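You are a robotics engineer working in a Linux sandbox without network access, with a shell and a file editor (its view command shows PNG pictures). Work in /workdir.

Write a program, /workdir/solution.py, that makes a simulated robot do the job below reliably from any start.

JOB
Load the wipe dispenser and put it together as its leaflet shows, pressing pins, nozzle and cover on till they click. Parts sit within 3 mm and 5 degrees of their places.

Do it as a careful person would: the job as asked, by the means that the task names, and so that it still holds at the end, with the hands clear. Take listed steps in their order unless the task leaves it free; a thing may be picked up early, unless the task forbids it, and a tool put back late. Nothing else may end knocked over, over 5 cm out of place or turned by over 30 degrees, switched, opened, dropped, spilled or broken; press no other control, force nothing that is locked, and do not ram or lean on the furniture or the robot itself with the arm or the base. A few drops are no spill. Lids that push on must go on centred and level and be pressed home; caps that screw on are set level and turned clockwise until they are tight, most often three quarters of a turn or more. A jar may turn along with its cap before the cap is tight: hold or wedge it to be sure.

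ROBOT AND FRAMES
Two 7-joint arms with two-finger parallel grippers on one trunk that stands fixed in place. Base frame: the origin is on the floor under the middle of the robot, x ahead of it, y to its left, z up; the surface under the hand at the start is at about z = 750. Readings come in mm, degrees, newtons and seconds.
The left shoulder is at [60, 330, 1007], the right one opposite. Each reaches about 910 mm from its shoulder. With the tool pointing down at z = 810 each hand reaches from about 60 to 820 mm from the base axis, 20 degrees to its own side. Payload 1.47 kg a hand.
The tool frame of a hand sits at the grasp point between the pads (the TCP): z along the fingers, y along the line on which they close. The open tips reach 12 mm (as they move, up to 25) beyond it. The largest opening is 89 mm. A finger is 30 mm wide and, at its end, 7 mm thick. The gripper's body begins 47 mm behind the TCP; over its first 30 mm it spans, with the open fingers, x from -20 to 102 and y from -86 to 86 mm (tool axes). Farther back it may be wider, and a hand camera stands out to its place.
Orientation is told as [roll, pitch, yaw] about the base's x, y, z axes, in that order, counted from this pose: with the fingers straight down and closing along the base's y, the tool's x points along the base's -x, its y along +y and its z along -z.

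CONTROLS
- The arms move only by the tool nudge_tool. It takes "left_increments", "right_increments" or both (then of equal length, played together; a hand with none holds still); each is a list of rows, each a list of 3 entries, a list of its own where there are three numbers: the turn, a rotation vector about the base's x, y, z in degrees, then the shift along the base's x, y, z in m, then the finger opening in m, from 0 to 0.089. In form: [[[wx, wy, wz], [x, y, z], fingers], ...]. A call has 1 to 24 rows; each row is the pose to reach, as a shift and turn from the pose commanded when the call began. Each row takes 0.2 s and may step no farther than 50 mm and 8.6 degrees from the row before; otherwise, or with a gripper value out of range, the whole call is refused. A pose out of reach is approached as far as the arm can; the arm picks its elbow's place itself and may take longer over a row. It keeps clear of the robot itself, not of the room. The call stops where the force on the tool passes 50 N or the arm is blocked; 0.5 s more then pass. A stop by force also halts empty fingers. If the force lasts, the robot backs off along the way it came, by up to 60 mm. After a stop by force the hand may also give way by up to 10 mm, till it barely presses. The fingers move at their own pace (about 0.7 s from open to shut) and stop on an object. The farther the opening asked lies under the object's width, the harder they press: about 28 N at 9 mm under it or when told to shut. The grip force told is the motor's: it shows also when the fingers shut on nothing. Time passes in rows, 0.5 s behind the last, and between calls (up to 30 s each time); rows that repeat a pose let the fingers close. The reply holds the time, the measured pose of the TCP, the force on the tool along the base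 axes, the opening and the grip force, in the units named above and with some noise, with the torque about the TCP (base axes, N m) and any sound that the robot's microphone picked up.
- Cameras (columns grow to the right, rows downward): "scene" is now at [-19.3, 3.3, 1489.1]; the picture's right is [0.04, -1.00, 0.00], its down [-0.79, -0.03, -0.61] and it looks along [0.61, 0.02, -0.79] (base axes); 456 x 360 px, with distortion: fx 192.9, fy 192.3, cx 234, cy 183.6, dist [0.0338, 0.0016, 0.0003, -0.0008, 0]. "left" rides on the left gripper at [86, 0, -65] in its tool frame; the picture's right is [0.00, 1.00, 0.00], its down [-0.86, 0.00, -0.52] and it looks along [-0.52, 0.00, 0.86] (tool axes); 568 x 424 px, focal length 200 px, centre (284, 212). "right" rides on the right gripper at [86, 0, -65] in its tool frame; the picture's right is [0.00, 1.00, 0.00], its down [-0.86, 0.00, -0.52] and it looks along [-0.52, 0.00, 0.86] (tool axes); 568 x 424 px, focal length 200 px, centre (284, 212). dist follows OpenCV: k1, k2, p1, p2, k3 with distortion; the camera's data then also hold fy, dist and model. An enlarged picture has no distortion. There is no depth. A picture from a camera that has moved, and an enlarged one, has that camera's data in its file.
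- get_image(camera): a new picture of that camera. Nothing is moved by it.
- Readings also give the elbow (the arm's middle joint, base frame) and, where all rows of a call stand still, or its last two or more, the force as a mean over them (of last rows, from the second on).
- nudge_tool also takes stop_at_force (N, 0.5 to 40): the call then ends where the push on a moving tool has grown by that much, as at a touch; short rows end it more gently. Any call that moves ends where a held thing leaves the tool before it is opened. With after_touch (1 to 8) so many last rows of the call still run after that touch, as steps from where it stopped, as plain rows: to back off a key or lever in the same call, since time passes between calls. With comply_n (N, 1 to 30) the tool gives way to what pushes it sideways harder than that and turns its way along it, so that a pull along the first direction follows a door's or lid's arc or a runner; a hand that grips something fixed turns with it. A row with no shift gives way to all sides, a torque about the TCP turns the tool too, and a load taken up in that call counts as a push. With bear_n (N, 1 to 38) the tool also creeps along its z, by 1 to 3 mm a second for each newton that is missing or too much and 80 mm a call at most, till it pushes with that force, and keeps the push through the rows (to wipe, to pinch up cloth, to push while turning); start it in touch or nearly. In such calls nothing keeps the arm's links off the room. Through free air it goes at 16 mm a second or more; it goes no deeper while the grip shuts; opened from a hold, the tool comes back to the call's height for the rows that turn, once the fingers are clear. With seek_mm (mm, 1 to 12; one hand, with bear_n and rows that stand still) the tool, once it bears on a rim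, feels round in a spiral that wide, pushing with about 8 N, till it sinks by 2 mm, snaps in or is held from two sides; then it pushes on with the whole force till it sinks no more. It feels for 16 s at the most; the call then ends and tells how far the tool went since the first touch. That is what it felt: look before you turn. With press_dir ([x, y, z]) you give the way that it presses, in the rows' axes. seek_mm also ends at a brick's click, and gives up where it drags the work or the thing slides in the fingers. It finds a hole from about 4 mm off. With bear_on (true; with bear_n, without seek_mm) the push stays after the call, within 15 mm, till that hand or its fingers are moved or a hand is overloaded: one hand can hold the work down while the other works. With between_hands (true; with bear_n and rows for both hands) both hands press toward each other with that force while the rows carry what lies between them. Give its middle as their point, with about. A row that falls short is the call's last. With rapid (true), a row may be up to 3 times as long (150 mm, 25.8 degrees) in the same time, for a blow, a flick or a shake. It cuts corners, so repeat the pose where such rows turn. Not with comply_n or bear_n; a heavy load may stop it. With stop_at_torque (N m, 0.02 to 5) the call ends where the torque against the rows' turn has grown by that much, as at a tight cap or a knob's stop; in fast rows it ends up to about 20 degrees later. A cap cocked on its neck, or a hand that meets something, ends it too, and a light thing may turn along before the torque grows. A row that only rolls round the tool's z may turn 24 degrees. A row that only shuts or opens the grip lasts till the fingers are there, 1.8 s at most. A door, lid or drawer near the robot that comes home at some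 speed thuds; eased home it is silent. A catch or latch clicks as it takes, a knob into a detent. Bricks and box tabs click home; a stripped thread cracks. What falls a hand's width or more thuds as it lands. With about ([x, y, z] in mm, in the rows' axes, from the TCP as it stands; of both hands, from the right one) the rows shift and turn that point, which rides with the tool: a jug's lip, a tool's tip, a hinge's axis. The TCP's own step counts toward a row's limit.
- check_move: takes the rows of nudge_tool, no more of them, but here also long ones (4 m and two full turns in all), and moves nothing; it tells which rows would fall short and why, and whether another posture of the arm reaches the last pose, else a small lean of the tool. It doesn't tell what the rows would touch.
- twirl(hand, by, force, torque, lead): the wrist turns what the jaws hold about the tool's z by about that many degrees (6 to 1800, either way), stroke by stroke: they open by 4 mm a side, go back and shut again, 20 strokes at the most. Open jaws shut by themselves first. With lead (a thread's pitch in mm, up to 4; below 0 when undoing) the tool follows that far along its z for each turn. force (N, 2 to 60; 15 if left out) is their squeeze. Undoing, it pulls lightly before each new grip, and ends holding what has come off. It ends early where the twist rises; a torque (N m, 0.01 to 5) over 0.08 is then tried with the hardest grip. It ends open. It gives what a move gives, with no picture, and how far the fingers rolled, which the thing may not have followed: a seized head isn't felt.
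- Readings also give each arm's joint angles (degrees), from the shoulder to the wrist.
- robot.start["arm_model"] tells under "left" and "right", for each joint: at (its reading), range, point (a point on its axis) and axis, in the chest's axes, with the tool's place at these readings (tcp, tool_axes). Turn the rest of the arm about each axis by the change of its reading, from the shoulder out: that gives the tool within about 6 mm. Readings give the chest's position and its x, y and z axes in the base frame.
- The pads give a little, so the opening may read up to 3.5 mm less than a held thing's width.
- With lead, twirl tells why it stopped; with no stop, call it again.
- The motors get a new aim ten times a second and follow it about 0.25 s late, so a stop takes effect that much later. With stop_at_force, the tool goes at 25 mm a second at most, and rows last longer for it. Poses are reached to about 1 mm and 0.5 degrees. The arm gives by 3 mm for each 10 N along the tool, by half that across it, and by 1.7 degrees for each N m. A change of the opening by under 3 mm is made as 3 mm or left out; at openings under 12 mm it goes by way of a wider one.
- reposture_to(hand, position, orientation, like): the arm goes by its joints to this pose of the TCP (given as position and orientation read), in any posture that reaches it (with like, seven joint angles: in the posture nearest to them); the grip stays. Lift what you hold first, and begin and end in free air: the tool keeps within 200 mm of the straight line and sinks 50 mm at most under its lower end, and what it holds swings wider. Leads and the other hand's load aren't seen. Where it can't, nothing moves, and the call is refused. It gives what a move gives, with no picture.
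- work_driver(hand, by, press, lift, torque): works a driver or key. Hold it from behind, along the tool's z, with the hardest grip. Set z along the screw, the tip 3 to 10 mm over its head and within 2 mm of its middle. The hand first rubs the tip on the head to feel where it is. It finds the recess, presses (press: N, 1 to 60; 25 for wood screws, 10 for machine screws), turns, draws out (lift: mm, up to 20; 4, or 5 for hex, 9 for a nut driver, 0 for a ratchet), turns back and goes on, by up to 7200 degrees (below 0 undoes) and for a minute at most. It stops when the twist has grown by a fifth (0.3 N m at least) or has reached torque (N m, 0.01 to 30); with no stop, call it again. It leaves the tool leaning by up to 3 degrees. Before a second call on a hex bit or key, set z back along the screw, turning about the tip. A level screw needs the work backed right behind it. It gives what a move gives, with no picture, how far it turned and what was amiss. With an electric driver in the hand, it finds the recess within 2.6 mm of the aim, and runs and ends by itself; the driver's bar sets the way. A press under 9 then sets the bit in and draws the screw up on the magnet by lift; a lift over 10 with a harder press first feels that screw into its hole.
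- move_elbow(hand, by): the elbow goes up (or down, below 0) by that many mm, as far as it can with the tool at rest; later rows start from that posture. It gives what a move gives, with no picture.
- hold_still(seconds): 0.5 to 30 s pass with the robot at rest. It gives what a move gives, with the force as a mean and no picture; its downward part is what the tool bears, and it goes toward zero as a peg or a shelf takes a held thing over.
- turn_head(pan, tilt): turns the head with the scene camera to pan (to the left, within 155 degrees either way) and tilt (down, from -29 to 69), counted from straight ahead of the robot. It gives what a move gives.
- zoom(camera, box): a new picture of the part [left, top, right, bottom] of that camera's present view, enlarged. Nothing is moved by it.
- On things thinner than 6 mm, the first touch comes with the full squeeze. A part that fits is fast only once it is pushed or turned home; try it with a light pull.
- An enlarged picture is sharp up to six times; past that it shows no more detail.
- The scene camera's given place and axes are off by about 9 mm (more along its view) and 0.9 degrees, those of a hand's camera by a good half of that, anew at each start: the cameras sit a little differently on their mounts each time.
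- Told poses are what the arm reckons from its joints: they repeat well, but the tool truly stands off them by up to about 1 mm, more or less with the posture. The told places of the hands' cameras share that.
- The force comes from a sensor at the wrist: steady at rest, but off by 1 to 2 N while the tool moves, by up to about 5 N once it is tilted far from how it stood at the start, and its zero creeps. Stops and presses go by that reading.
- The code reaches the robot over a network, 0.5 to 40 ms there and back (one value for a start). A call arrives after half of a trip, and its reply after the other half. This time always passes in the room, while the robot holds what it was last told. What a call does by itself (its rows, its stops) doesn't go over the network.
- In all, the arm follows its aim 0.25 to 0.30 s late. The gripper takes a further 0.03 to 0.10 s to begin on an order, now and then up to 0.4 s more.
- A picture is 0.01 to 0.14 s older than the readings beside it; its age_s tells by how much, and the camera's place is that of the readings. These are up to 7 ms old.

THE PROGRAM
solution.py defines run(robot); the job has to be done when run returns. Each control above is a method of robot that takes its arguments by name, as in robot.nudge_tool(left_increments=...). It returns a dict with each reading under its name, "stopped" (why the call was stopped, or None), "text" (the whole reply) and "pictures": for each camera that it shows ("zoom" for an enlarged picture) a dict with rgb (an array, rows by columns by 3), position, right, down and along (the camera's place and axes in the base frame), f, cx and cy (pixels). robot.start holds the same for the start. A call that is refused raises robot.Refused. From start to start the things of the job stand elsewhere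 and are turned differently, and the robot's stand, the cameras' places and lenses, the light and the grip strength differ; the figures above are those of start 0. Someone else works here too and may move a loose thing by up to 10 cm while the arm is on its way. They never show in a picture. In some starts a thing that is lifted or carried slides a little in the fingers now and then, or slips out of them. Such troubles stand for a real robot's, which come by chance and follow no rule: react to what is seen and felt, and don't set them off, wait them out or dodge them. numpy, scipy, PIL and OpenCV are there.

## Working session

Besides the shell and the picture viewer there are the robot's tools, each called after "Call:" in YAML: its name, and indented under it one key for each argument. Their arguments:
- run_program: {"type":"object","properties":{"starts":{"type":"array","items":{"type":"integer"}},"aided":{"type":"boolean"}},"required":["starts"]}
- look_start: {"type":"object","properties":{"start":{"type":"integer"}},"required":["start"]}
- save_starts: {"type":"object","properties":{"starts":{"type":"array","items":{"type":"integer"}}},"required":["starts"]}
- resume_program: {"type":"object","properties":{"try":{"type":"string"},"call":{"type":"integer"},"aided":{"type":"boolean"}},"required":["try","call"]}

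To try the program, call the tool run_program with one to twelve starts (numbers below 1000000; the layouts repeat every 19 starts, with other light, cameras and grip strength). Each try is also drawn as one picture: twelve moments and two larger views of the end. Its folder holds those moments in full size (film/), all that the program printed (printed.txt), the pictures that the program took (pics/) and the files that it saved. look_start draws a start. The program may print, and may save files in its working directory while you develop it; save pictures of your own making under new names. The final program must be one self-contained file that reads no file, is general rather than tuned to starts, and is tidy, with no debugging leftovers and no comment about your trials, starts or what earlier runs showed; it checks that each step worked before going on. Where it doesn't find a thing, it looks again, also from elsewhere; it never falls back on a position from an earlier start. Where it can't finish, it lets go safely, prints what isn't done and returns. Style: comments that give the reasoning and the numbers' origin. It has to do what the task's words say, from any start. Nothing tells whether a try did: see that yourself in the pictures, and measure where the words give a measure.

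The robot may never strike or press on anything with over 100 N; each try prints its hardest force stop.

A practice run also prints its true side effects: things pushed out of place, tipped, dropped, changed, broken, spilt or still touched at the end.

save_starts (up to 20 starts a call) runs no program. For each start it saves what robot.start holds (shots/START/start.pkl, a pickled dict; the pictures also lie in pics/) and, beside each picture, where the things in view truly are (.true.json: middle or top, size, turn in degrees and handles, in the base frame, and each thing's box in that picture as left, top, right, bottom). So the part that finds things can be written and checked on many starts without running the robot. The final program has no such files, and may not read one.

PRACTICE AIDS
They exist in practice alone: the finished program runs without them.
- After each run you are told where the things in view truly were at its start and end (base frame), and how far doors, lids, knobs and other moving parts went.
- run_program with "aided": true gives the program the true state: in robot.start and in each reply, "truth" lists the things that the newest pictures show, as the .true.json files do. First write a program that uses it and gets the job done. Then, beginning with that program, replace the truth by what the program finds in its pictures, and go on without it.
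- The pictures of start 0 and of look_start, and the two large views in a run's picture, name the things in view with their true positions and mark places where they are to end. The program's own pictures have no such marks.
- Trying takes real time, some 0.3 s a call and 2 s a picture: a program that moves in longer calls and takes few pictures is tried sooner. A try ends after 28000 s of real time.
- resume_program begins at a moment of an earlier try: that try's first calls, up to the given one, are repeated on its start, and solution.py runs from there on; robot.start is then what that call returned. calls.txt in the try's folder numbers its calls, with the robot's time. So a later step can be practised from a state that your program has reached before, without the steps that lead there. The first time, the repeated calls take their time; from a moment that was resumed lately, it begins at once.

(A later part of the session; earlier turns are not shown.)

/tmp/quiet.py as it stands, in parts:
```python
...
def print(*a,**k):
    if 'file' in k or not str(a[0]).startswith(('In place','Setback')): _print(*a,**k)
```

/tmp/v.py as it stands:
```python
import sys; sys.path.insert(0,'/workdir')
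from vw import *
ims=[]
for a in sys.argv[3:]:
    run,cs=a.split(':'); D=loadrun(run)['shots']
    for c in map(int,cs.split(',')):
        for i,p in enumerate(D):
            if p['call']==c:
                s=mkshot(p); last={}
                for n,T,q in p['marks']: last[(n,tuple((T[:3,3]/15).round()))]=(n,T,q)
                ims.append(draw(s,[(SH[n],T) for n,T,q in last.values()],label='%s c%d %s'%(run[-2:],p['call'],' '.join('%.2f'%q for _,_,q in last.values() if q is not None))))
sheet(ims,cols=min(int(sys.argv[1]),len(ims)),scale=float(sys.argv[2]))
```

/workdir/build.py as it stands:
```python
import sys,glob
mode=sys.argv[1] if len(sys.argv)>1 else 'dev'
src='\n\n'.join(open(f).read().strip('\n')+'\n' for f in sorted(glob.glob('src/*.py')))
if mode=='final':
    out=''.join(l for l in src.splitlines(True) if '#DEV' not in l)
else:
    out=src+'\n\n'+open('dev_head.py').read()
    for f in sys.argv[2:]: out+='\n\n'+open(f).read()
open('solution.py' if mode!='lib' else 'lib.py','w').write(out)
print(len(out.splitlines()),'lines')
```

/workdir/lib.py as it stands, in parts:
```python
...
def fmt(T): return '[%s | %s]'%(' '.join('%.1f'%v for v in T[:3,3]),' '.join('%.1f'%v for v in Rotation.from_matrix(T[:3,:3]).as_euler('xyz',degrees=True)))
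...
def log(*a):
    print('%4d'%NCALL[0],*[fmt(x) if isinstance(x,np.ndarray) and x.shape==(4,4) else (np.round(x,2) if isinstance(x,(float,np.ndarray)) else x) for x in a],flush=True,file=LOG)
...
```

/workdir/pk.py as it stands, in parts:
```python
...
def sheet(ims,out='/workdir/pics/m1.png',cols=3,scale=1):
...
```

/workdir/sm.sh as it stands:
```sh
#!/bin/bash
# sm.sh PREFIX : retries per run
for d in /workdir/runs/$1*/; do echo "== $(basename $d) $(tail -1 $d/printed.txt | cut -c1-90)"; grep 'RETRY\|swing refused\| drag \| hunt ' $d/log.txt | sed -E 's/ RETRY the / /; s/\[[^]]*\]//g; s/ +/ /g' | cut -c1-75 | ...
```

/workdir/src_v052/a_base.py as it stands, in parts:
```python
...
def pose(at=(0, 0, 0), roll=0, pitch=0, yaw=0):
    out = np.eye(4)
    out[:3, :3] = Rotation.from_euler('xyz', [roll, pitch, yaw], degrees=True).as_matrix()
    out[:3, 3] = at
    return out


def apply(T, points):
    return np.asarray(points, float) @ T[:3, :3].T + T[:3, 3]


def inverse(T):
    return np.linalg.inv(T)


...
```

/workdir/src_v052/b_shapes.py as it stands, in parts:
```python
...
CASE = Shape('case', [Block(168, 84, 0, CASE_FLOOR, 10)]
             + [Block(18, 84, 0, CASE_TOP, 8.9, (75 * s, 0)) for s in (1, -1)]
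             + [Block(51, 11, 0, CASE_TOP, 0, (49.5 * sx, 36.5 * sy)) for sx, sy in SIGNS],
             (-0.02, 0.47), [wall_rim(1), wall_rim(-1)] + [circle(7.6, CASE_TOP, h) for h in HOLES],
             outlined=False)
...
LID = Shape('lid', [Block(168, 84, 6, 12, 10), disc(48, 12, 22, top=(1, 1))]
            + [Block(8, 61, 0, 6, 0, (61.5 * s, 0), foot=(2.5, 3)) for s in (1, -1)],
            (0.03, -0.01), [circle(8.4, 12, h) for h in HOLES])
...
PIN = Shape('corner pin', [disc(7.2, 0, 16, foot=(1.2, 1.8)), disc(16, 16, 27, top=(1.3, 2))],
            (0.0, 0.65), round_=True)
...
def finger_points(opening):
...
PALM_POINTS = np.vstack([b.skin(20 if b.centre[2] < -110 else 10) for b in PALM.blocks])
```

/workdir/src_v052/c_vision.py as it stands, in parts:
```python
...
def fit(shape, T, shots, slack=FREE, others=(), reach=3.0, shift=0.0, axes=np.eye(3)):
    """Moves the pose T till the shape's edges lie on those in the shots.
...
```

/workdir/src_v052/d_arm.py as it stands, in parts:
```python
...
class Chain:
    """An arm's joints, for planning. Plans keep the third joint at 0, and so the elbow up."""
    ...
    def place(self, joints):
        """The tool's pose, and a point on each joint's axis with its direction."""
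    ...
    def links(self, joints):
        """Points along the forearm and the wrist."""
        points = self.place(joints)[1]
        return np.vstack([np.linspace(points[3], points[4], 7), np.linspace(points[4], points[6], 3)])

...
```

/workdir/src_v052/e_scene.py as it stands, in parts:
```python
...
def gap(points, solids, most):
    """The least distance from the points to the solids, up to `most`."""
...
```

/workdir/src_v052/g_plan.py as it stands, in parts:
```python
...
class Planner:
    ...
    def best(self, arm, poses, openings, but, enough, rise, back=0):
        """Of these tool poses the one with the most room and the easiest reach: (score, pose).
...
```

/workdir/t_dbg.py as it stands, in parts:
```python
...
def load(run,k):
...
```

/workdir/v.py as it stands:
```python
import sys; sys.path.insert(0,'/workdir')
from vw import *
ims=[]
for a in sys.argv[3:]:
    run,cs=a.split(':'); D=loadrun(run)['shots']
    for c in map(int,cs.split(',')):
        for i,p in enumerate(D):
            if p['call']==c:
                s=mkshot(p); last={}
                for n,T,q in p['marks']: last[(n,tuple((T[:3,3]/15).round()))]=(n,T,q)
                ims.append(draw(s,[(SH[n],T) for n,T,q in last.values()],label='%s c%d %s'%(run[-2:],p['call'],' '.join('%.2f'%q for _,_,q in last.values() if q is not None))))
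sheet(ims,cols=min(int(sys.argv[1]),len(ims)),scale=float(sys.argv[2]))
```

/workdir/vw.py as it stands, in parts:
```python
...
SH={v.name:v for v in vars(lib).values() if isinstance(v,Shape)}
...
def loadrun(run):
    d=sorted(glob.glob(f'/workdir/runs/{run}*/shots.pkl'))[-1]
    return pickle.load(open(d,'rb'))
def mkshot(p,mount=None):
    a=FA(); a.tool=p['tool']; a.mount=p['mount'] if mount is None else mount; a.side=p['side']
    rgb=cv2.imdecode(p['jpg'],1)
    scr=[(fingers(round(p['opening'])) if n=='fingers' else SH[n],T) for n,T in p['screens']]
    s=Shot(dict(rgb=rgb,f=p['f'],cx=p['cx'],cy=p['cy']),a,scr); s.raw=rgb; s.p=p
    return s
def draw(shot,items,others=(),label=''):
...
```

```bash
cd /workdir; ./sm.sh 053; awk '/STATE 6/{f=1} f' runs/053_start183/log.txt | grep -v ' \. \| press \|found' | cut -c1-130 | head -70
```

```text
== 053_start183 FAILED at 8 Retry(Retry('the corner pin is not where it was'))
 88 swing refused ; 373 corner pin does not sit right; 385 corner pin is not where it was; 395 corner pin is not where it was; 405 corner pin is not where it was; 415 corner pin is not where it was; 425 corner pin is not where it was; 435 corner pin is not where it was; 445 corner pin is not where it was; 455 corner pin is not where it was; 465 corner pin is not where it was; 475 corner pin is not where it was; 485 corner pin is not where it was;
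== 053_start184 DONE
 205 lid slipped out of the fingers; 219 hunt lid 0.99 3; 313 swing refused ; 395 swing refused ;
== 053_start185 DONE
 465 swing refused ; 543 nozzle is not where it was;
== 053_start186 DONE
 203 lid is not where it was;
== 053_start187 DONE

== 053_start188 DONE
 537 drag corner pin ; 546 corner pin lies where the fingers do not fit;
== 053_start189 DONE

== 053_start190 DONE
 283 corner pin is not where it was;
== 053_start191 DONE
 167 weight plate slipped out of the fingers;
== 053_start192 DONE
 490 swing refused ;
== 053_start193 DONE
 456 swing refused ;
== 053_start194 DONE

 235 STATE 6
 235 pick lid right [669.2 -268.8 796.0 | 0.6 -3.5 167.4] 48 64 0
 240 far [667.3 -268.8 759.1 | -0.8 3.5 -12.5] 0.99
 242 near [667.1 -268.7 758.8 | -0.6 3.6 -12.5] 1.0
 245 gripped 48.0 27.0 [ 0.19  0.01 -0.58]
 250 in hand [-0.02  0.09  0.03] [0.06 0.06 0.19] 1.0
 251 track [598.8 10.1 761.8 | -0.0 0.0 -90.1] 1.0 1
 253 in hand [0.01 0.12 0.02] [0.   0.04 0.15] 1.0
 254 aligned (0, 0) [0.08 0.25 0.04]
 255 lowered lid True -0.24 [0.3 0.4 0.4]
 258 track [598.7 9.9 762.1 | -0.0 0.0 -90.0] 1.0 1
 259 in case [-0.0 -0.0 66.1 | -0.2 -0.0 -0.0] 1.0
 259 STATE 7
 259 pick corner pin right [628.3 -169.5 790.2 | -0.0 45.0 -120.2] 16 32 8.5
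 262 far [642.1 -141.5 769.8 | -91.8 89.7 149.3] 1.0
 264 near [642.3 -141.5 769.3 | -96.1 89.7 144.5] 0.92
 267 gripped 15.6 28.1 [ 0.28  0.16 -0.36]
 272 in hand [-0.15  0.51  0.04] [-0.49  0.13  0.48] 1.0
 273 track [599.0 9.7 761.8 | -0.0 -0.0 -90.0] 0.98 1
 275 in hand [-0.06  0.5  -0.02] [-0.45  0.24  0.45] 1.0
 276 track [599.0 9.7 761.8 | -0.1 0.0 -90.0] 1.0 2
 277 aligned (0, 0) [-0.18 -0.05 -0.3 ]
 278 lowered corner pin True 11.2 [-0.3 -0.6  0.2]
 282 stuck 6.5 3.72
 286 in case [74.4 29.1 68.2 | 0.0 0.2 -165.0] 1.0
 317 in case [75.5 28.7 62.0 | 0.3 0.2 0.0] 1.0
 317 STATE 8
 317 pick corner pin left [411.3 -142.7 789.0 | 0.0 53.0 177.7] 16 32 8.5
 322 far [448.3 -147.4 769.8 | -177.2 90.0 0.8] 1.0
 324 near [447.6 -147.4 770.8 | -178.0 90.0 -0.1] 0.97
 327 gripped 15.6 27.8 [-0.34  0.14  0.63]
 332 in hand [ 0.08 -0.06  0.69] [ 0.04 -0.18 -0.03] 0.95
 333 track [600.6 12.7 760.1 | -0.0 -0.0 -89.7] 0.19 1
 338 track [602.9 11.5 765.2 | 0.0 0.0 -93.6] 0.97 1
 339 track [602.9 11.5 765.2 | 0.0 0.0 -93.4] 0.95 1
 344 in hand [ 0.11 -0.05  0.78] [ 0.01 -0.12 -0.01] 0.96
 345 track [604.1 9.5 763.7 | 0.0 0.0 -93.9] 0.37 1
 347 in hand [ 0.1  -0.04  0.77] [ 0.06 -0.23 -0.04] 0.94
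 348 track [604.1 9.7 763.2 | 0.0 0.0 -93.6] 0.41 2
 349 aligned (0, 0) [-0.09  0.37  0.08]
 350 lowered corner pin True 13.52 [-0.3 -0.1  0.3]
 351 lowered corner pin True 13.42 [-0.1 -0.1  0.1]
 357 stuck 13.12 14.74
 361 in case [80.3 -31.6 75.2 | -0.0 0.0 120.0] 0.21
 364 track [603.5 9.7 763.5 | 0.0 -0.0 -93.3] 0.6 1
 365 in case [79.7 -27.3 75.9 | 3.4 -1.2 120.0] 0.96
 368 track [603.5 9.7 763.7 | 0.0 0.0 -93.4] 0.54 1
 369 in case [80.0 -31.0 75.3 | -0.1 0.0 120.0] 0.41
 372 track [604.5 15.1 763.7 | 0.0 0.0 -94.2] 0.57 1
 373 in case [81.5 -30.0 75.1 | 0.3 -0.1 120.0] 0.34
 373 RETRY the corner pin does not sit right
 380 in case [79.6 -27.5 62.0 | 0.0 -0.2 0.0] 0.62
 381 in case [80.3 -27.3 74.2 | 0.1 0.1 -0.0] 0.96
 382 in case [79.9 -27.4 68.1 | 0.1 -0.1 -0.0] 0.74
 382 pick corner pin right [573.0 -86.1 875.5 | -0.1 -37.1 96.8] 16 32 8.5
 385 far [571.7 -78.8 839.3 | 0.1 0.1 -93.4] 0.44
 385 RETRY the corner pin is not where it was
 390 in case [79.7 -27.2 62.0 | 0.0 -0.1 0.0] 0.65
 391 in case [80.4 -27.0 74.2 | 0.0 0.2 0.0] 0.97
 392 in case [80.1 -27.1 68.3 | 0.1 0.1 -0.0] 0.82
 392 pick corner pin right [573.5 -86.3 875.5 | -0.1 -37.3 97.4] 16 32 8.5
 395 far [573.2 -79.0 839.4 | 0.0 0.3 -93.4] 0.42
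 395 RETRY the corner pin is not where it was
 400 in case [79.6 -27.3 62.1 | 0.0 -0.1 -0.0] 0.65
 401 in case [80.3 -27.1 74.2 | 0.1 0.2 -0.0] 0.96
 402 in case [80.1 -27.2 68.4 | 0.1 0.1 0.0] 0.85
 402 pick corner pin right [574.7 -85.9 875.5 | -0.1 -37.2 101.3] 16 32 8.5
 405 far [573.2 -78.9 839.3 | 0.1 0.2 -93.5] 0.39
 405 RETRY the corner pin is not where it was
 410 in case [79.6 -27.5 62.0 | 0.0 -0.1 -0.0] 0.63
```

View /workdir/runs/053_start183/film.png

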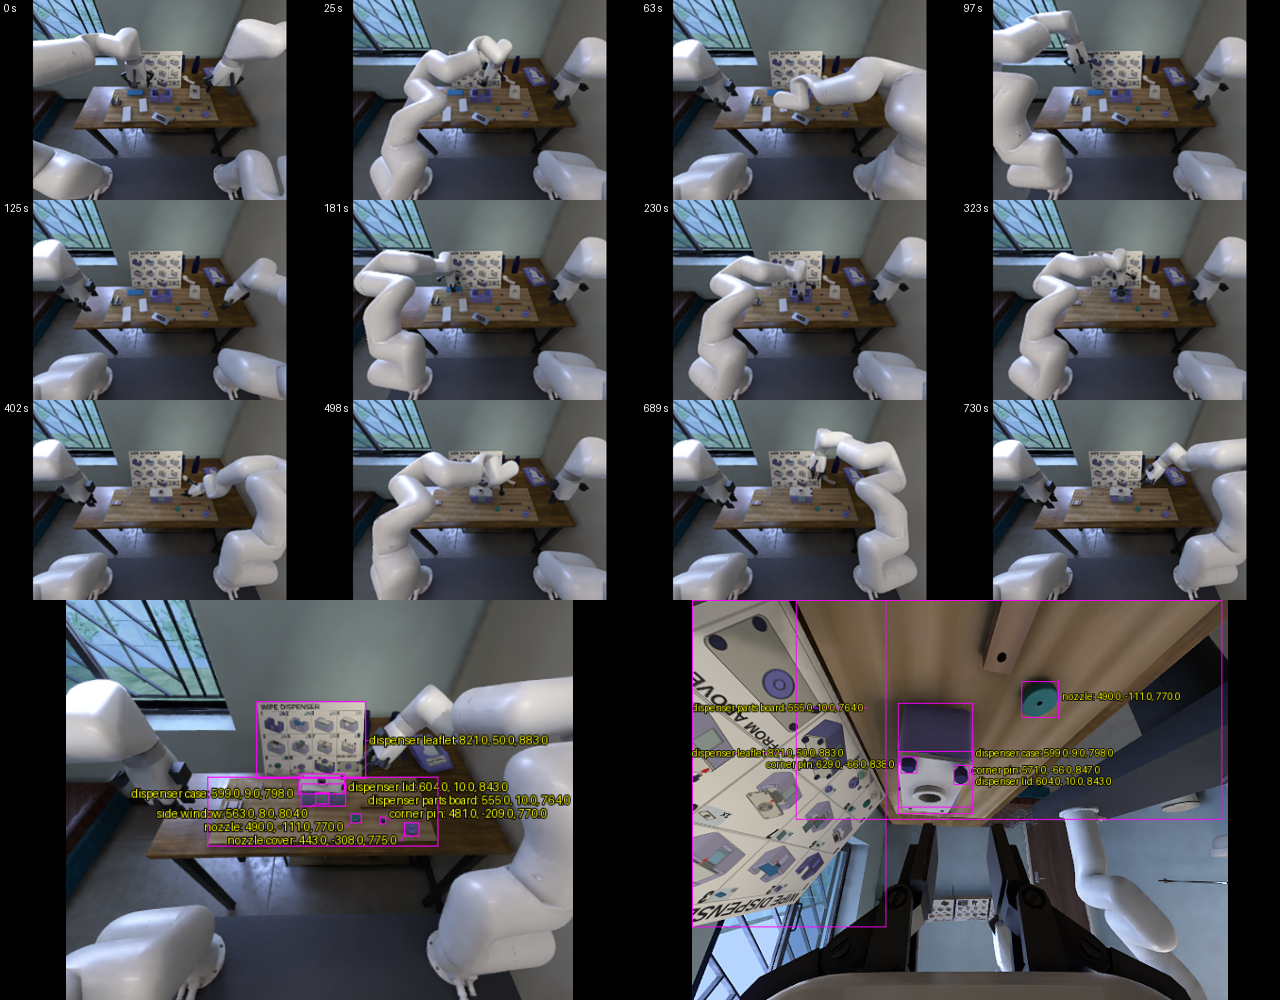

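```bash
cd /workdir; awk '$1>=286 && $1<=333' runs/053_start183/log.txt | grep -v ' press ' | sed -E 's/ q \[[^]]*\]//' | cut -c1-190; python3 build.py lib; python3 v.py 3 0.9 053_start183:286,317,333,338,345,364
```

```text
 286 in case [74.4 29.1 68.2 | 0.0 0.2 -165.0] 1.0
 287      . r 0 reposture [350.1 -350.6 1040.2 | 0.1 -0.0 89.8] F [0.5 0.5 0.2] w 35.6 0.1 
 288      . r 3  [350.4 -350.4 1040.2 | 0.2 -0.0 89.9] F [0.39 0.61 0.2 ] w 35.6 0.0 
 289      . l 0 reposture [598.4 70.8 900.0 | 0.2 -30.0 -90.1] F [ 0.2 -0.1 -0.5] w 14.0 0.1 
 290      . l 3  [599.4 69.8 880.1 | 0.2 -30.0 -90.1] F [ 0.15 -0.1  -1.04] w 0.0 22.9 
 291      . l 10 {'stop_at_force': 3.0} [599.6 69.9 874.2 | 0.2 -30.0 -90.1] F [ 0.2 -0.3 -0.1] w 0.0 22.4 stopped in row 5 (left hand): the force on the tool changed by as much as was asked
 292      . r 0 reposture [628.5 -64.5 899.2 | 0.0 0.1 119.7] F [ 0.3 -0.2  0.1] w 35.6 0.0 
 293      . r 3  [628.5 -64.7 899.4 | 0.0 0.1 120.2] F [ 0.37  0.06 -0.12] w 0.0 22.5 
 294      . r 3  [628.2 -65.0 889.6 | 0.0 0.1 120.2] F [ 0.26  0.19 -0.15] w 0.0 22.8 
 295      . r 9 {'stop_at_force': 3.0} [628.8 -64.9 881.4 | 0.0 0.1 120.2] F [0.  0.  0.7] w 0.0 22.0 stopped in row 7 (right hand): the force on the tool changed by as much as was asked; th
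 296      . l 3  [599.6 70.0 874.1 | 0.3 -30.0 -90.2] F [-1.3   0.    2.04] w 0.0 22.0 
 297      . l 3  [599.6 70.0 874.1 | 0.4 -30.1 -90.3] F [-1.38  0.33  4.6 ] w 0.0 22.6 
 298      . l 3  [599.4 70.1 874.1 | 0.7 -30.2 -90.4] F [-0.16 -0.93  6.31] w 0.0 22.1 
 299      . l 3  [599.4 70.1 874.1 | 0.8 -30.2 -90.5] F [-1.65 -0.35  9.4 ] w 0.0 21.6 
 300      . l 3  [599.3 70.1 874.1 | 1.0 -30.2 -90.6] F [-1.34 -0.2  11.52] w 0.0 21.8 
 301      . l 3  [599.3 70.1 874.1 | 1.0 -30.3 -90.6] F [-2.83  0.42 14.67] w 0.0 22.3 
 302      . l 3  [599.2 70.1 874.0 | 1.2 -30.3 -90.7] F [-2.47  0.39 16.97] w 0.0 22.5 
 303      . r 3  [628.0 -64.8 881.2 | -0.1 0.2 120.2] F [ 0.34 -0.01  2.55] w 0.0 21.9 
 304      . r 3  [628.1 -64.8 881.0 | -0.2 0.2 120.2] F [-0.7  -0.66  5.46] w 0.0 22.5 
 305      . r 3  [628.0 -64.9 880.2 | -0.4 0.2 120.2] F [0.22 0.23 6.61] w 0.0 21.9 
 306      . r 3  [628.4 -65.0 880.0 | -0.3 -0.1 119.8] F [-1.86 -0.35  9.33] w 0.0 21.9 
 307      . r 3  [628.3 -65.1 879.6 | -0.4 -0.1 119.8] F [-1.7  -0.56 11.26] w 0.0 21.9 
 308      . r 3  [628.2 -65.1 879.2 | -0.6 -0.0 119.8] F [-1.09 -0.53 12.21] w 0.0 22.1 
 309      . r 3  [628.2 -64.9 878.8 | -0.6 -0.0 119.8] F [-2.05 -1.16 14.74] w 0.0 21.9 
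 310      . r 3  [628.2 -65.0 878.4 | -0.7 -0.1 119.8] F [-2.63 -0.43 16.41] w 0.0 22.0 
 311      . r 3  [628.4 -65.2 878.0 | -0.8 -0.1 119.8] F [-3.87 -1.02 18.86] w 0.0 22.2 
 312      . r 3  [628.1 -65.5 874.8 | -0.9 -0.0 119.8] F [ 0.1   0.06 15.42] w 0.0 22.2  heard: snap
 313      . r 6  [627.2 -65.7 925.3 | -0.9 -0.0 119.8] F [0.15 0.1  0.18] w 0.0 22.7 
 314      . l 6  [598.7 70.5 924.6 | 1.1 -30.3 -90.7] F [-0.15 -0.45 -0.42] w 0.0 23.1 
 315      . l 0 reposture [350.2 350.1 1040.2 | 0.1 -0.2 -90.0] F [ 0.6 -0.7 -0.5] w 0.0 22.3 
 316      . l 3  [350.2 350.1 1040.0 | -0.1 -0.1 -90.1] F [ 0.49 -0.67 -0.51] w 0.0 23.1 
 317 in case [75.5 28.7 62.0 | 0.3 0.2 0.0] 1.0
 317 STATE 8
 317 pick corner pin left [411.3 -142.7 789.0 | 0.0 53.0 177.7] 16 32 8.5
 318      . r 0 reposture [349.7 -350.1 1040.2 | -0.2 0.1 89.8] F [0.  0.2 0. ] w 0.0 22.8 
 319      . r 3  [350.1 -349.9 1040.3 | -0.1 0.1 89.9] F [-0.01  0.24  0.11] w 0.0 22.0 
 320      . l 0 reposture [331.1 -140.2 859.6 | -0.4 53.0 177.6] F [ 0.1 -0.3 -0.4] w 0.0 23.1 
 321      . l 3  [331.7 -140.0 849.6 | -0.4 53.0 177.7] F [ 0.62 -0.63 -0.86] w 32.0 0.0 
 322 far [448.3 -147.4 769.8 | -177.2 90.0 0.8] 1.0
 323      . l 4  [389.5 -144.7 805.7 | 0.2 53.1 177.9] F [ 0.42 -0.29 -0.93] w 32.0 0.1 
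 324 near [447.6 -147.4 770.8 | -178.0 90.0 -0.1] 0.97
 325      . l 3  [395.6 -144.9 802.1 | 0.2 53.1 177.9] F [ 0.34 -0.35 -0.44] w 32.0 0.1 
 326      . l 7 {'stop_at_force': 4.0} [411.7 -146.1 790.3 | 0.2 53.1 177.9] F [ 0.1 -0.3 -0.7] w 32.0 0.0 
 327      . l 4  [411.8 -146.2 789.3 | 0.2 53.1 177.9] F [ 0.13 -0.18 -0.64] w 15.6 27.8 
 327 gripped 15.6 27.8 [-0.34  0.14  0.63]
 328      . l 6  [411.4 -146.2 829.5 | 0.1 53.1 177.9] F [ 0.16 -0.09 -0.6 ] w 15.6 28.2 
 329      . l 3  [411.2 -146.3 859.9 | 0.2 53.1 177.9] F [ 0.42  0.07 -0.51] w 15.6 28.4 
 330      . l 0 reposture [582.4 -58.9 945.6 | 0.2 -36.8 29.9] F [ 0.1 -0.3 -0.8] w 15.6 28.2 
 331      . l 3  [582.3 -58.8 946.2 | 0.2 -36.8 29.9] F [ 0.41 -0.18 -0.7 ] w 15.6 27.7 
 332 in hand [ 0.08 -0.06  0.69] [ 0.04 -0.18 -0.03] 0.95
 333 track [600.6 12.7 760.1 | -0.0 -0.0 -89.7] 0.19 1
2248 lines
```

View /workdir/pics/m1.png

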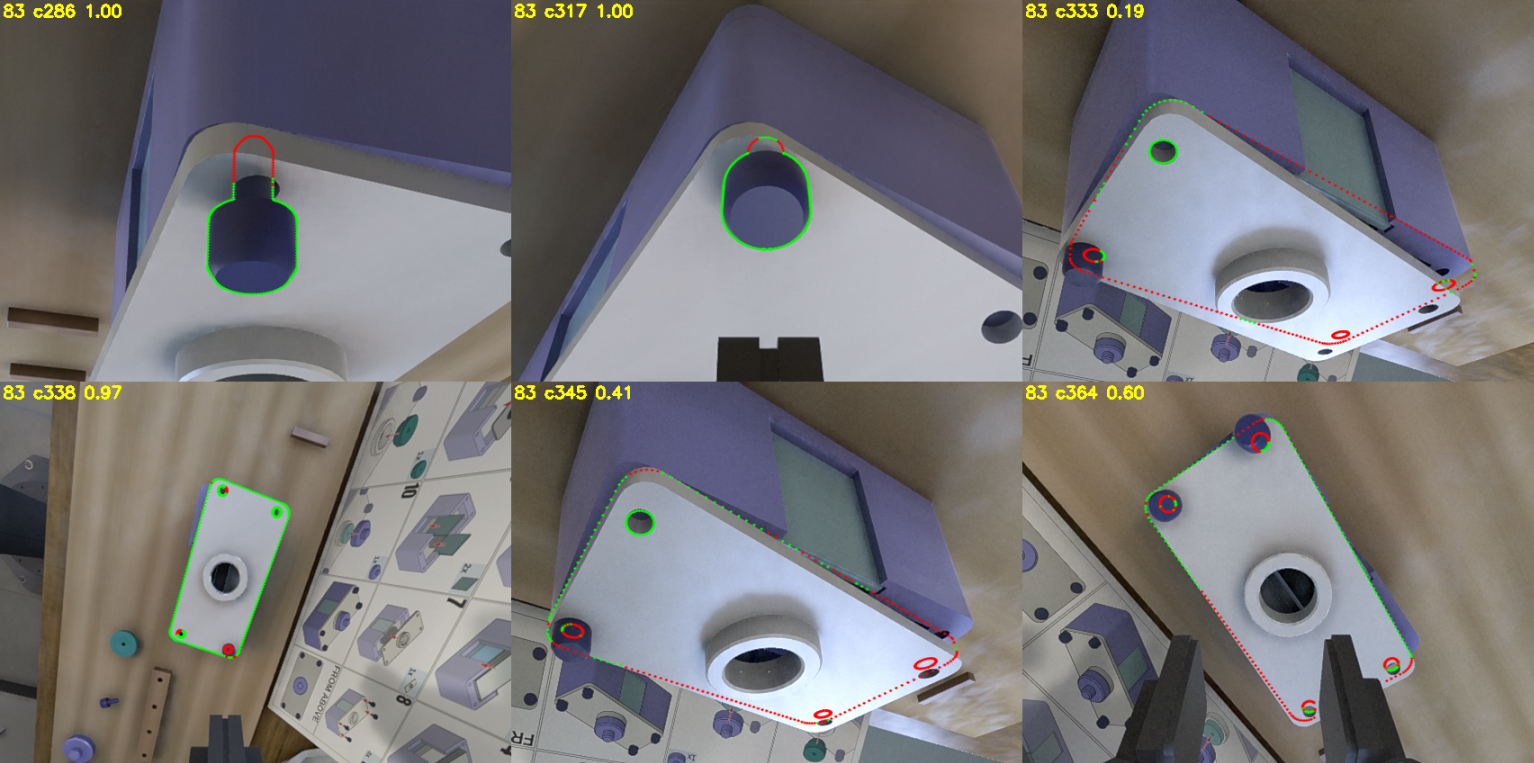

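```bash
cd /workdir; awk '$1>=313 && $1<=331' runs/053_start183/log.txt | grep ' \. ' | sed -E 's/\{[^}]*\}//; s/F \[[^]]*\]//' | cut -c1-130; sed -n '316,333p' runs/053_start183/calls.txt | tr '\n' ';'; cat > t_sw.py <<'E'
from vw import *
import re
run=sys.argv[1]; a,b=int(sys.argv[2]),int(sys.argv[3])
st=pickle.load(open(f'runs/{run}/state00.pkl','rb')); S=pickle.load(open(f'runs/{run}/state{sys.argv[4]}.pkl','rb'))
ch={s[0]:Chain(st['start'],s) for s in('left','right')}
case=[T for n,T,i in S['parts'] if n=='case'][0]
sol=[(SH[n],case@T if i else T) for n,T,i in S['parts'] if n in('case','lid') or i]
last={}
for l in open(f'runs/{run}/log.txt'):
    m=re.match(r'\s*(\d+)\s+\. (\w) .* w ([\d.]+) .* q (\[[^]]*\])',l)
    if not m: continue
    n,s,w,q=int(m[1]),m[2],float(m[3]),np.array(eval(m[4]),float)
    if a<=n<=b and s in last:
        G=[]
        for x in np.linspace(last[s],q,41):
            T=ch[s].place(x)[0]
            G.append((gap(apply(T,finger_points(round(w))),sol,200),gap(apply(T,PALM_POINTS),sol,200),gap(ch[s].links(x),sol,262)-62))
        G=np.array(G); print(n,s,'reposture' in l,G.min(0).round(),G.argmin(0))
    last[s]=q
E
python3 t_sw.py 053_start183 313 331 08
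```

```text
 313      . r 6  [627.2 -65.7 925.3 | -0.9 -0.0 119.8]  w 0.0 22.7 q [25, 32, 0, 80, 0, 67, 85] 
 314      . l 6  [598.7 70.5 924.6 | 1.1 -30.3 -90.7]  w 0.0 23.1 q [17, 20, 0, 103, 37, 52, 85] 
 315      . l 0 reposture [350.2 350.1 1040.2 | 0.1 -0.2 -90.0]  w 0.0 22.3 q [-4, -37, 0, 138, 0, 80, 86] 
 316      . l 3  [350.2 350.1 1040.0 | -0.1 -0.1 -90.1]  w 0.0 23.1 q [-4, -37, 0, 138, 0, 80, 86] 
 318      . r 0 reposture [349.7 -350.1 1040.2 | -0.2 0.1 89.8]  w 0.0 22.8 q [-5, -38, 1, 138, 0, 80, 86] 
 319      . r 3  [350.1 -349.9 1040.3 | -0.1 0.1 89.9]  w 0.0 22.0 q [-5, -38, 1, 138, 0, 80, 86] 
 320      . l 0 reposture [331.1 -140.2 859.6 | -0.4 53.0 177.6]  w 0.0 23.1 q [74, 19, 2, 122, -76, 53, 131] 
 321      . l 3  [331.7 -140.0 849.6 | -0.4 53.0 177.7]  w 32.0 0.0 q [74, 20, 2, 122, -77, 52, 132] 
 323      . l 4  [389.5 -144.7 805.7 | 0.2 53.1 177.9]  w 32.0 0.1 q [69, 30, -2, 116, -84, 46, 135] 
 325      . l 3  [395.6 -144.9 802.1 | 0.2 53.1 177.9]  w 32.0 0.1 q [69, 30, -2, 116, -85, 46, 136] 
 326      . l 7  [411.7 -146.1 790.3 | 0.2 53.1 177.9]  w 32.0 0.0 q [68, 33, -3, 113, -86, 44, 136] 
 327      . l 4  [411.8 -146.2 789.3 | 0.2 53.1 177.9]  w 15.6 27.8 q [68, 33, -3, 113, -86, 44, 136] 
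 328      . l 6  [411.4 -146.2 829.5 | 0.1 53.1 177.9]  w 15.6 28.2 q [67, 28, -2, 115, -83, 45, 131] 
 329      . l 3  [411.2 -146.3 859.9 | 0.2 53.1 177.9]  w 15.6 28.4 q [67, 24, -1, 116, -80, 46, 127] 
 330      . l 0 reposture [582.4 -58.9 945.6 | 0.2 -36.8 29.9]  w 15.6 28.2 q [47, 31, 1, 86, -42, 62, -83] 
 331      . l 3  [582.3 -58.8 946.2 | 0.2 -36.8 29.9]  w 15.6 27.7 q [47, 31, 1, 86, -42, 62, -83] 
316 473.7 s nudge_tool;317 473.7 s zoom;318 477.7 s reposture_to;319 478.8 s nudge_tool;320 481.3 s reposture_to;321 482.5 s nudge_tool;322 482.5 s zoom;323 484.0 s nudge_tool;324 484.0 s zoom;325 485.3 s nudge_tool;326 487.2 s nudge_tool;327 488.8 s nudge_tool;328 490.6 s nudge_tool;329 492.0 s nudge_tool;330 497.2 s reposture_to;331 498.4 s nudge_tool;332 498.4 s zoom;333 498.5 s zoom;313 r False [ -2.  69. 110.] [0 0 0]
314 l False [  4.  62. 106.] [0 0 0]
315 l True [ 61. 117. 162.] [0 0 0]
316 l False [200 200 200] [0 0 0]
318 r True [ 50. 122. 163.] [0 0 0]
319 r False [200 200 200] [0 0 0]
320 l True [120. 166. 200.] [28 27  0]
321 l False [200 200 200] [0 0 0]
323 l False [143. 182. 200.] [40 40  0]
325 l False [142. 182. 200.] [40 40  0]
326 l False [130. 165. 200.] [40 40  0]
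327 l False [133. 165. 200.] [0 0 0]
328 l False [130. 165. 200.] [40  6  0]
329 l False [130. 168. 200.] [0 0 0]
330 l True [ 54. 118. 164.] [29 33 32]
331 l False [ 69. 125. 169.] [0 0 0]
```

```bash
cd /workdir; cat > t_l1.py <<'E'
from vw import *
D=loadrun('053_start183')['shots']; S=pickle.load(open('runs/053_start183/state08.pkl','rb'))
case=[T for n,T,i in S['parts'] if n=='case'][0]; lid=case@pose((0,0,66)); pin=(PIN,case@pose((75,29,62)))
ims=[]
for p in D:
    if p['call'] in (286,317,333,345):
        s=mkshot(p); best=(None,0)
        for a,b in itertools.product((0,-3.5),(0,3,-3)):
            piv=pose((75,29,6)); G=lid@piv@pose(yaw=a,pitch=b)@inverse(piv)
            r=fit(LID,G,[s],(2,2,2,3,3,3),[pin],reach=3)
            if r[1]>best[1]: best=r
            if p['call']<320: print(p['call'],a,b,fmt(inverse(case)@r[0]),r[1])
        T=best[0] if best[0] is not None else lid
        print(p['call'],'best',fmt(inverse(case)@T),best[1]); ims.append(draw(s,[(LID,lid if p['call']<320 else T),(CASE,case)][:1],[pin],str(p['call'])))
sheet(ims,cols=4,scale=0.7)
E
python3 t_l1.py; ls runs/053_start183/film
```

```text
286 0 0 [-0.5 0.8 66.0 | -0.8 -0.1 -0.5] 0.685792884275905
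286 0 3 [-0.4 0.5 70.0 | -0.7 2.6 -0.1] 0.37908658648498655
286 0 -3 [0.3 0.0 62.2 | -2.2 -3.3 -0.5] 0.6167957374184907
286 -3.5 0 [-1.3 3.5 66.9 | -0.9 0.5 -3.0] 0.9027936835175406
286 -3.5 3 [-1.7 4.7 69.6 | 0.0 2.5 -3.7] 0.9817207321733479
286 -3.5 -3 [-1.0 4.1 62.1 | -0.1 -2.7 -3.7] 0.46137166115321954
286 best [-1.7 4.7 69.6 | 0.0 2.5 -3.7] 0.9817207321733479
317 0 0 [-0.2 0.8 66.0 | -1.1 -0.6 -1.1] 0.6546003780894822
317 0 3 [-0.5 0.9 70.0 | -0.8 2.4 -1.0] 0.5357458808148003
317 0 -3 [-0.5 1.6 61.8 | -1.3 -3.2 -2.1] 0.9740449249771467
317 -3.5 0 [-1.5 2.9 66.4 | -0.9 0.5 -3.1] 0.9653594583833126
317 -3.5 3 [-1.5 3.8 70.1 | -0.2 2.8 -3.5] 0.9819654763757631
317 -3.5 -3 [-0.9 3.2 62.3 | -0.3 -2.6 -3.4] 0.8377856703782517
317 best [-1.5 3.8 70.1 | -0.2 2.8 -3.5] 0.9819654763757631
333 best [-0.4 4.8 70.0 | 0.1 2.4 -3.5] 0.8657098606859105
345 best [-0.5 4.8 70.0 | 0.1 2.4 -3.4] 0.8919113687966825
00_0s.png
01_25s.png
02_63s.png
03_97s.png
04_125s.png
05_181s.png
06_230s.png
07_323s.png
08_402s.png
09_498s.png
10_689s.png
11_730s.png
```

View /workdir/pics/m1.png

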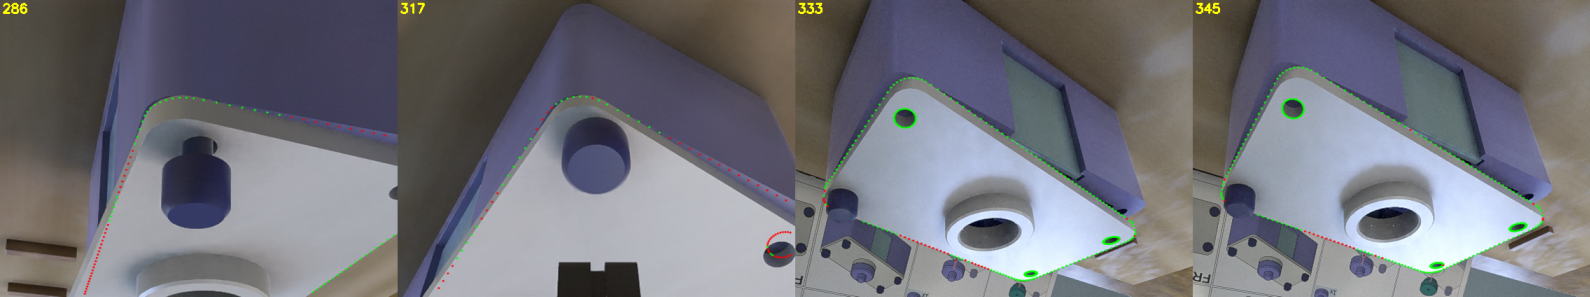

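```bash
cd /workdir; ls; wc -l src/*.py; ls runs | tail -30
```

```text
build.py
cal0.py
cal1.py
cal_l0.npy
cal_r0.npy
col.py
dev_head.py
ed.py
hv.py
kin0.py
lg.sh
lib.py
lib0.py
mont.py
pics
pk.py
res.sh
runs
shots
sm.sh
solution.py
src
src_v024
src_v035
src_v043
src_v046
src_v052
start0
t1.py
t_M.py
t_c1.py
t_cal0.py
t_cal1.py
t_cal2.py
t_cal3.py
t_click.py
t_col.py
t_dbg.py
t_det.py
t_end.py
t_flat.py
t_flat2.py
t_h1.py
t_hunt.py
t_jolt.py
t_l1.py
t_plan.py
t_rand.py
t_right.py
t_slip.py
t_snap.py
t_spot.py
t_steady.py
t_sw.py
t_tr.py
t_tr2.py
tr.sh
v.py
vw.py
x_bench.py
x_drop.py
x_flip.py
x_jolt.py
x_quiet.py
x_run.py
x_survey.py
x_t.py
    84 src/a_base.py
   256 src/b_shapes.py
   239 src/c_vision.py
   227 src/d_arm.py
   170 src/e_scene.py
   197 src/f_find.py
   302 src/g_plan.py
   263 src/h_eyes.py
   470 src/i_job.py
  2208 total
046_start154
047_start171
047_start172
047_start173
047_start174
047_start175
047_start176
047_start177
047_start178
047_start179
047_start180
047_start181
047_start182
048_start172
049_start172
050_start172
051_start172
052_start172
053_start183
053_start184
053_start185
053_start186
053_start187
053_start188
053_start189
053_start190
053_start191
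053_start192
053_start193
053_start194
```

```bash
cd /workdir; cat tr.sh; cat lg.sh; cat sm.sh; W=200 ./tr.sh 053_start183 259 300
```

```text
#!/bin/bash
# tr.sh RUN from to : compact trace
f=$(ls -d /workdir/runs/$1*/log.txt | tail -1)
awk -v a=$2 -v b=$3 '$1+0>=a && $1+0<=b' $f | sed -E 's/      \. / /; s/\{.stop_at_force.: /f/; s/\((right|left) hand\)//; s/the force on the tool changed.*measured one/touch/; s/the force on the tool changed.*$/touch/; s/; the commanded pose.*one//; s/stopped in row/stop/; s/ +/ /g' | { if [ -z "$Q" ]; then sed -E 's/ q \[[^]]*\]//'; else cat; fi; } | cut -c1-${W:-150}
#!/bin/bash
# lg.sh RUN [from to] : log without the move trace
f=$(ls -d /workdir/runs/$1*/log.txt | tail -1)
if [ -n "$2" ]; then awk -v a=$2 -v b=${3:-99999} '$1+0>=a && $1+0<=b || $1+0==0' $f | cut -c1-${W:-170}; else grep -v '     \. ' $f | cut -c1-${W:-150}; fi
#!/bin/bash
# sm.sh PREFIX : retries per run
for d in /workdir/runs/$1*/; do echo "== $(basename $d) $(tail -1 $d/printed.txt | cut -c1-90)"; grep 'RETRY\|swing refused\| drag \| hunt ' $d/log.txt | sed -E 's/ RETRY the / /; s/\[[^]]*\]//g; s/ +/ /g' | cut -c1-75 | head -${N:-14} | tr '\n' ';'; echo; done
 259 in case [-0.0 -0.0 66.1 | -0.2 -0.0 -0.0] 1.0
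 259 STATE 7
 259 pick corner pin right [628.3 -169.5 790.2 | -0.0 45.0 -120.2] 16 32 8.5
 260 r 0 reposture [593.3 -229.9 861.3 | 0.0 45.1 -120.2] F [0.2 0. 0.2] w 56.4 0.1 
 261 r 3 [593.3 -229.9 861.3 | 0.0 45.1 -120.2] F [0.01 0.04 0.39] w 32.4 0.0 
 262 far [642.1 -141.5 769.8 | -91.8 89.7 149.3] 1.0
 263 r 4 [614.9 -189.6 809.6 | 0.1 45.1 -118.9] F [0.09 0. 0.15] w 32.4 0.1 
 264 near [642.3 -141.5 769.3 | -96.1 89.7 144.5] 0.92
 265 r 3 [618.0 -185.2 804.5 | 0.1 45.1 -119.4] F [-0.04 -0.11 0.44] w 32.4 0.0 
 266 r 7 f4.0} [624.6 -172.5 790.6 | 0.1 45.1 -119.4] F [-0.4 0. 0.4] w 32.4 0.0 
 267 r 4 [624.6 -172.6 790.6 | 0.1 45.1 -119.4] F [-0.43 -0.11 0.4 ] w 15.6 28.1 
 267 gripped 15.6 28.1 [ 0.28 0.16 -0.36]
 268 r 6 [625.3 -173.0 830.7 | 0.1 45.1 -119.4] F [-0.35 -0.12 0.41] w 15.6 27.6 
 269 r 3 [624.6 -172.9 860.2 | 0.1 45.1 -119.4] F [-0.32 -0.19 0.65] w 15.6 29.1 
 270 r 0 reposture [626.4 -58.2 946.0 | 0.3 -44.8 105.0] F [-0.5 -1.2 0.5] w 15.6 28.1 
 271 r 3 [626.4 -58.2 945.8 | 0.3 -44.7 105.0] F [-0.55 -1.2 0.28] w 15.6 27.8 
 272 in hand [-0.15 0.51 0.04] [-0.49 0.13 0.48] 1.0
 273 track [599.0 9.7 761.8 | -0.0 -0.0 -90.0] 0.98 1
 274 r 4 [633.0 -85.4 885.4 | -1.3 -45.3 105.7] F [-0.51 -1.12 0.2 ] w 15.6 28.0 
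 275 in hand [-0.06 0.5 -0.02] [-0.45 0.24 0.45] 1.0
 276 track [599.0 9.7 761.8 | -0.1 0.0 -90.0] 1.0 2
 277 r 3 [633.9 -85.4 879.6 | -0.6 -45.4 105.3] F [-0.58 -1.2 0.38] w 15.6 27.5 
 277 aligned (0, 0) [-0.18 -0.05 -0.3 ]
 278 r 6 f3} [634.1 -85.6 870.5 | -0.6 -45.4 105.2] F [-0.3 -0.6 0.2] w 15.6 27.6 stop 6 : touch
 278 lowered corner pin True 11.2 [-0.3 -0.6 0.2]
 278 press 870.5 [ 0.28 0.6 -0.18] [0. 0.] False
 279 r 3 [634.2 -85.7 870.6 | -0.7 -45.5 105.4] F [-1.71 -1.43 3.44] w 15.6 27.8 
 279 press 870.6 [-1.13 -0.23 3.06] [ 0.1 -0.1] False
 280 r 3 [633.8 -85.5 869.7 | -1.0 -45.5 105.5] F [-1.01 -1.47 5.08] w 15.6 28.3 
 280 press 869.7 [-0.43 -0.27 4.7 ] [-0.3 0.1] False
 281 r 3 [634.2 -85.6 869.2 | -1.0 -45.6 105.6] F [-1.18 -1.68 6.25] w 15.6 27.9 
 281 press 869.2 [-0.6 -0.48 5.87] [0.1 0. ] False
 282 r 3 [633.7 -86.1 865.8 | -1.3 -45.5 105.6] F [ 1.4 -0.16 4.1 ] w 15.6 28.1 
 282 press 865.8 [1.98 1.04 3.72] [-0.4 -0.5] False
 282 stuck 6.5 3.72
 283 r 2 [633.7 -86.1 865.8 | -1.3 -45.5 105.7] F [-0.2 -0.6 1. ] w 15.6 27.6 
 284 r 4 [633.7 -86.1 865.8 | -1.3 -45.5 105.7] F [-0.57 -1.07 0.6 ] w 35.6 0.0 
 285 r 7 [633.7 -85.8 936.1 | -1.3 -45.5 105.7] F [-0.64 -0.95 0.53] w 35.6 0.0 
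 286 in case [74.4 29.1 68.2 | 0.0 0.2 -165.0] 1.0
 287 r 0 reposture [350.1 -350.6 1040.2 | 0.1 -0.0 89.8] F [0.5 0.5 0.2] w 35.6 0.1 
 288 r 3 [350.4 -350.4 1040.2 | 0.2 -0.0 89.9] F [0.39 0.61 0.2 ] w 35.6 0.0 
 289 l 0 reposture [598.4 70.8 900.0 | 0.2 -30.0 -90.1] F [ 0.2 -0.1 -0.5] w 14.0 0.1 
 290 l 3 [599.4 69.8 880.1 | 0.2 -30.0 -90.1] F [ 0.15 -0.1 -1.04] w 0.0 22.9 
 291 l 10 f3.0} [599.6 69.9 874.2 | 0.2 -30.0 -90.1] F [ 0.2 -0.3 -0.1] w 0.0 22.4 stop 5 : touch
 292 r 0 reposture [628.5 -64.5 899.2 | 0.0 0.1 119.7] F [ 0.3 -0.2 0.1] w 35.6 0.0 
 293 r 3 [628.5 -64.7 899.4 | 0.0 0.1 120.2] F [ 0.37 0.06 -0.12] w 0.0 22.5 
 294 r 3 [628.2 -65.0 889.6 | 0.0 0.1 120.2] F [ 0.26 0.19 -0.15] w 0.0 22.8 
 295 r 9 f3.0} [628.8 -64.9 881.4 | 0.0 0.1 120.2] F [0. 0. 0.7] w 0.0 22.0 stop 7 : touch
 295 press 874.2 [0. 0. 0.] [0. 0.] False
 296 l 3 [599.6 70.0 874.1 | 0.3 -30.0 -90.2] F [-1.3 0. 2.04] w 0.0 22.0 
 296 press 874.1 [-1.5 0.3 2.14] [0. 0.1] False
 297 l 3 [599.6 70.0 874.1 | 0.4 -30.1 -90.3] F [-1.38 0.33 4.6 ] w 0.0 22.6 
 297 press 874.1 [-1.58 0.63 4.7 ] [0. 0.1] False
 298 l 3 [599.4 70.1 874.1 | 0.7 -30.2 -90.4] F [-0.16 -0.93 6.31] w 0.0 22.1 
 298 press 874.1 [-0.36 -0.63 6.41] [-0.2 0.2] False
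 299 l 3 [599.4 70.1 874.1 | 0.8 -30.2 -90.5] F [-1.65 -0.35 9.4 ] w 0.0 21.6 
 299 press 874.1 [-1.85 -0.05 9.5 ] [-0.2 0.2] False
 300 l 3 [599.3 70.1 874.1 | 1.0 -30.2 -90.6] F [-1.34 -0.2 11.52] w 0.0 21.8 
 300 press 874.1 [-1.54 0.1 11.62] [-0.3 0.2] False
```

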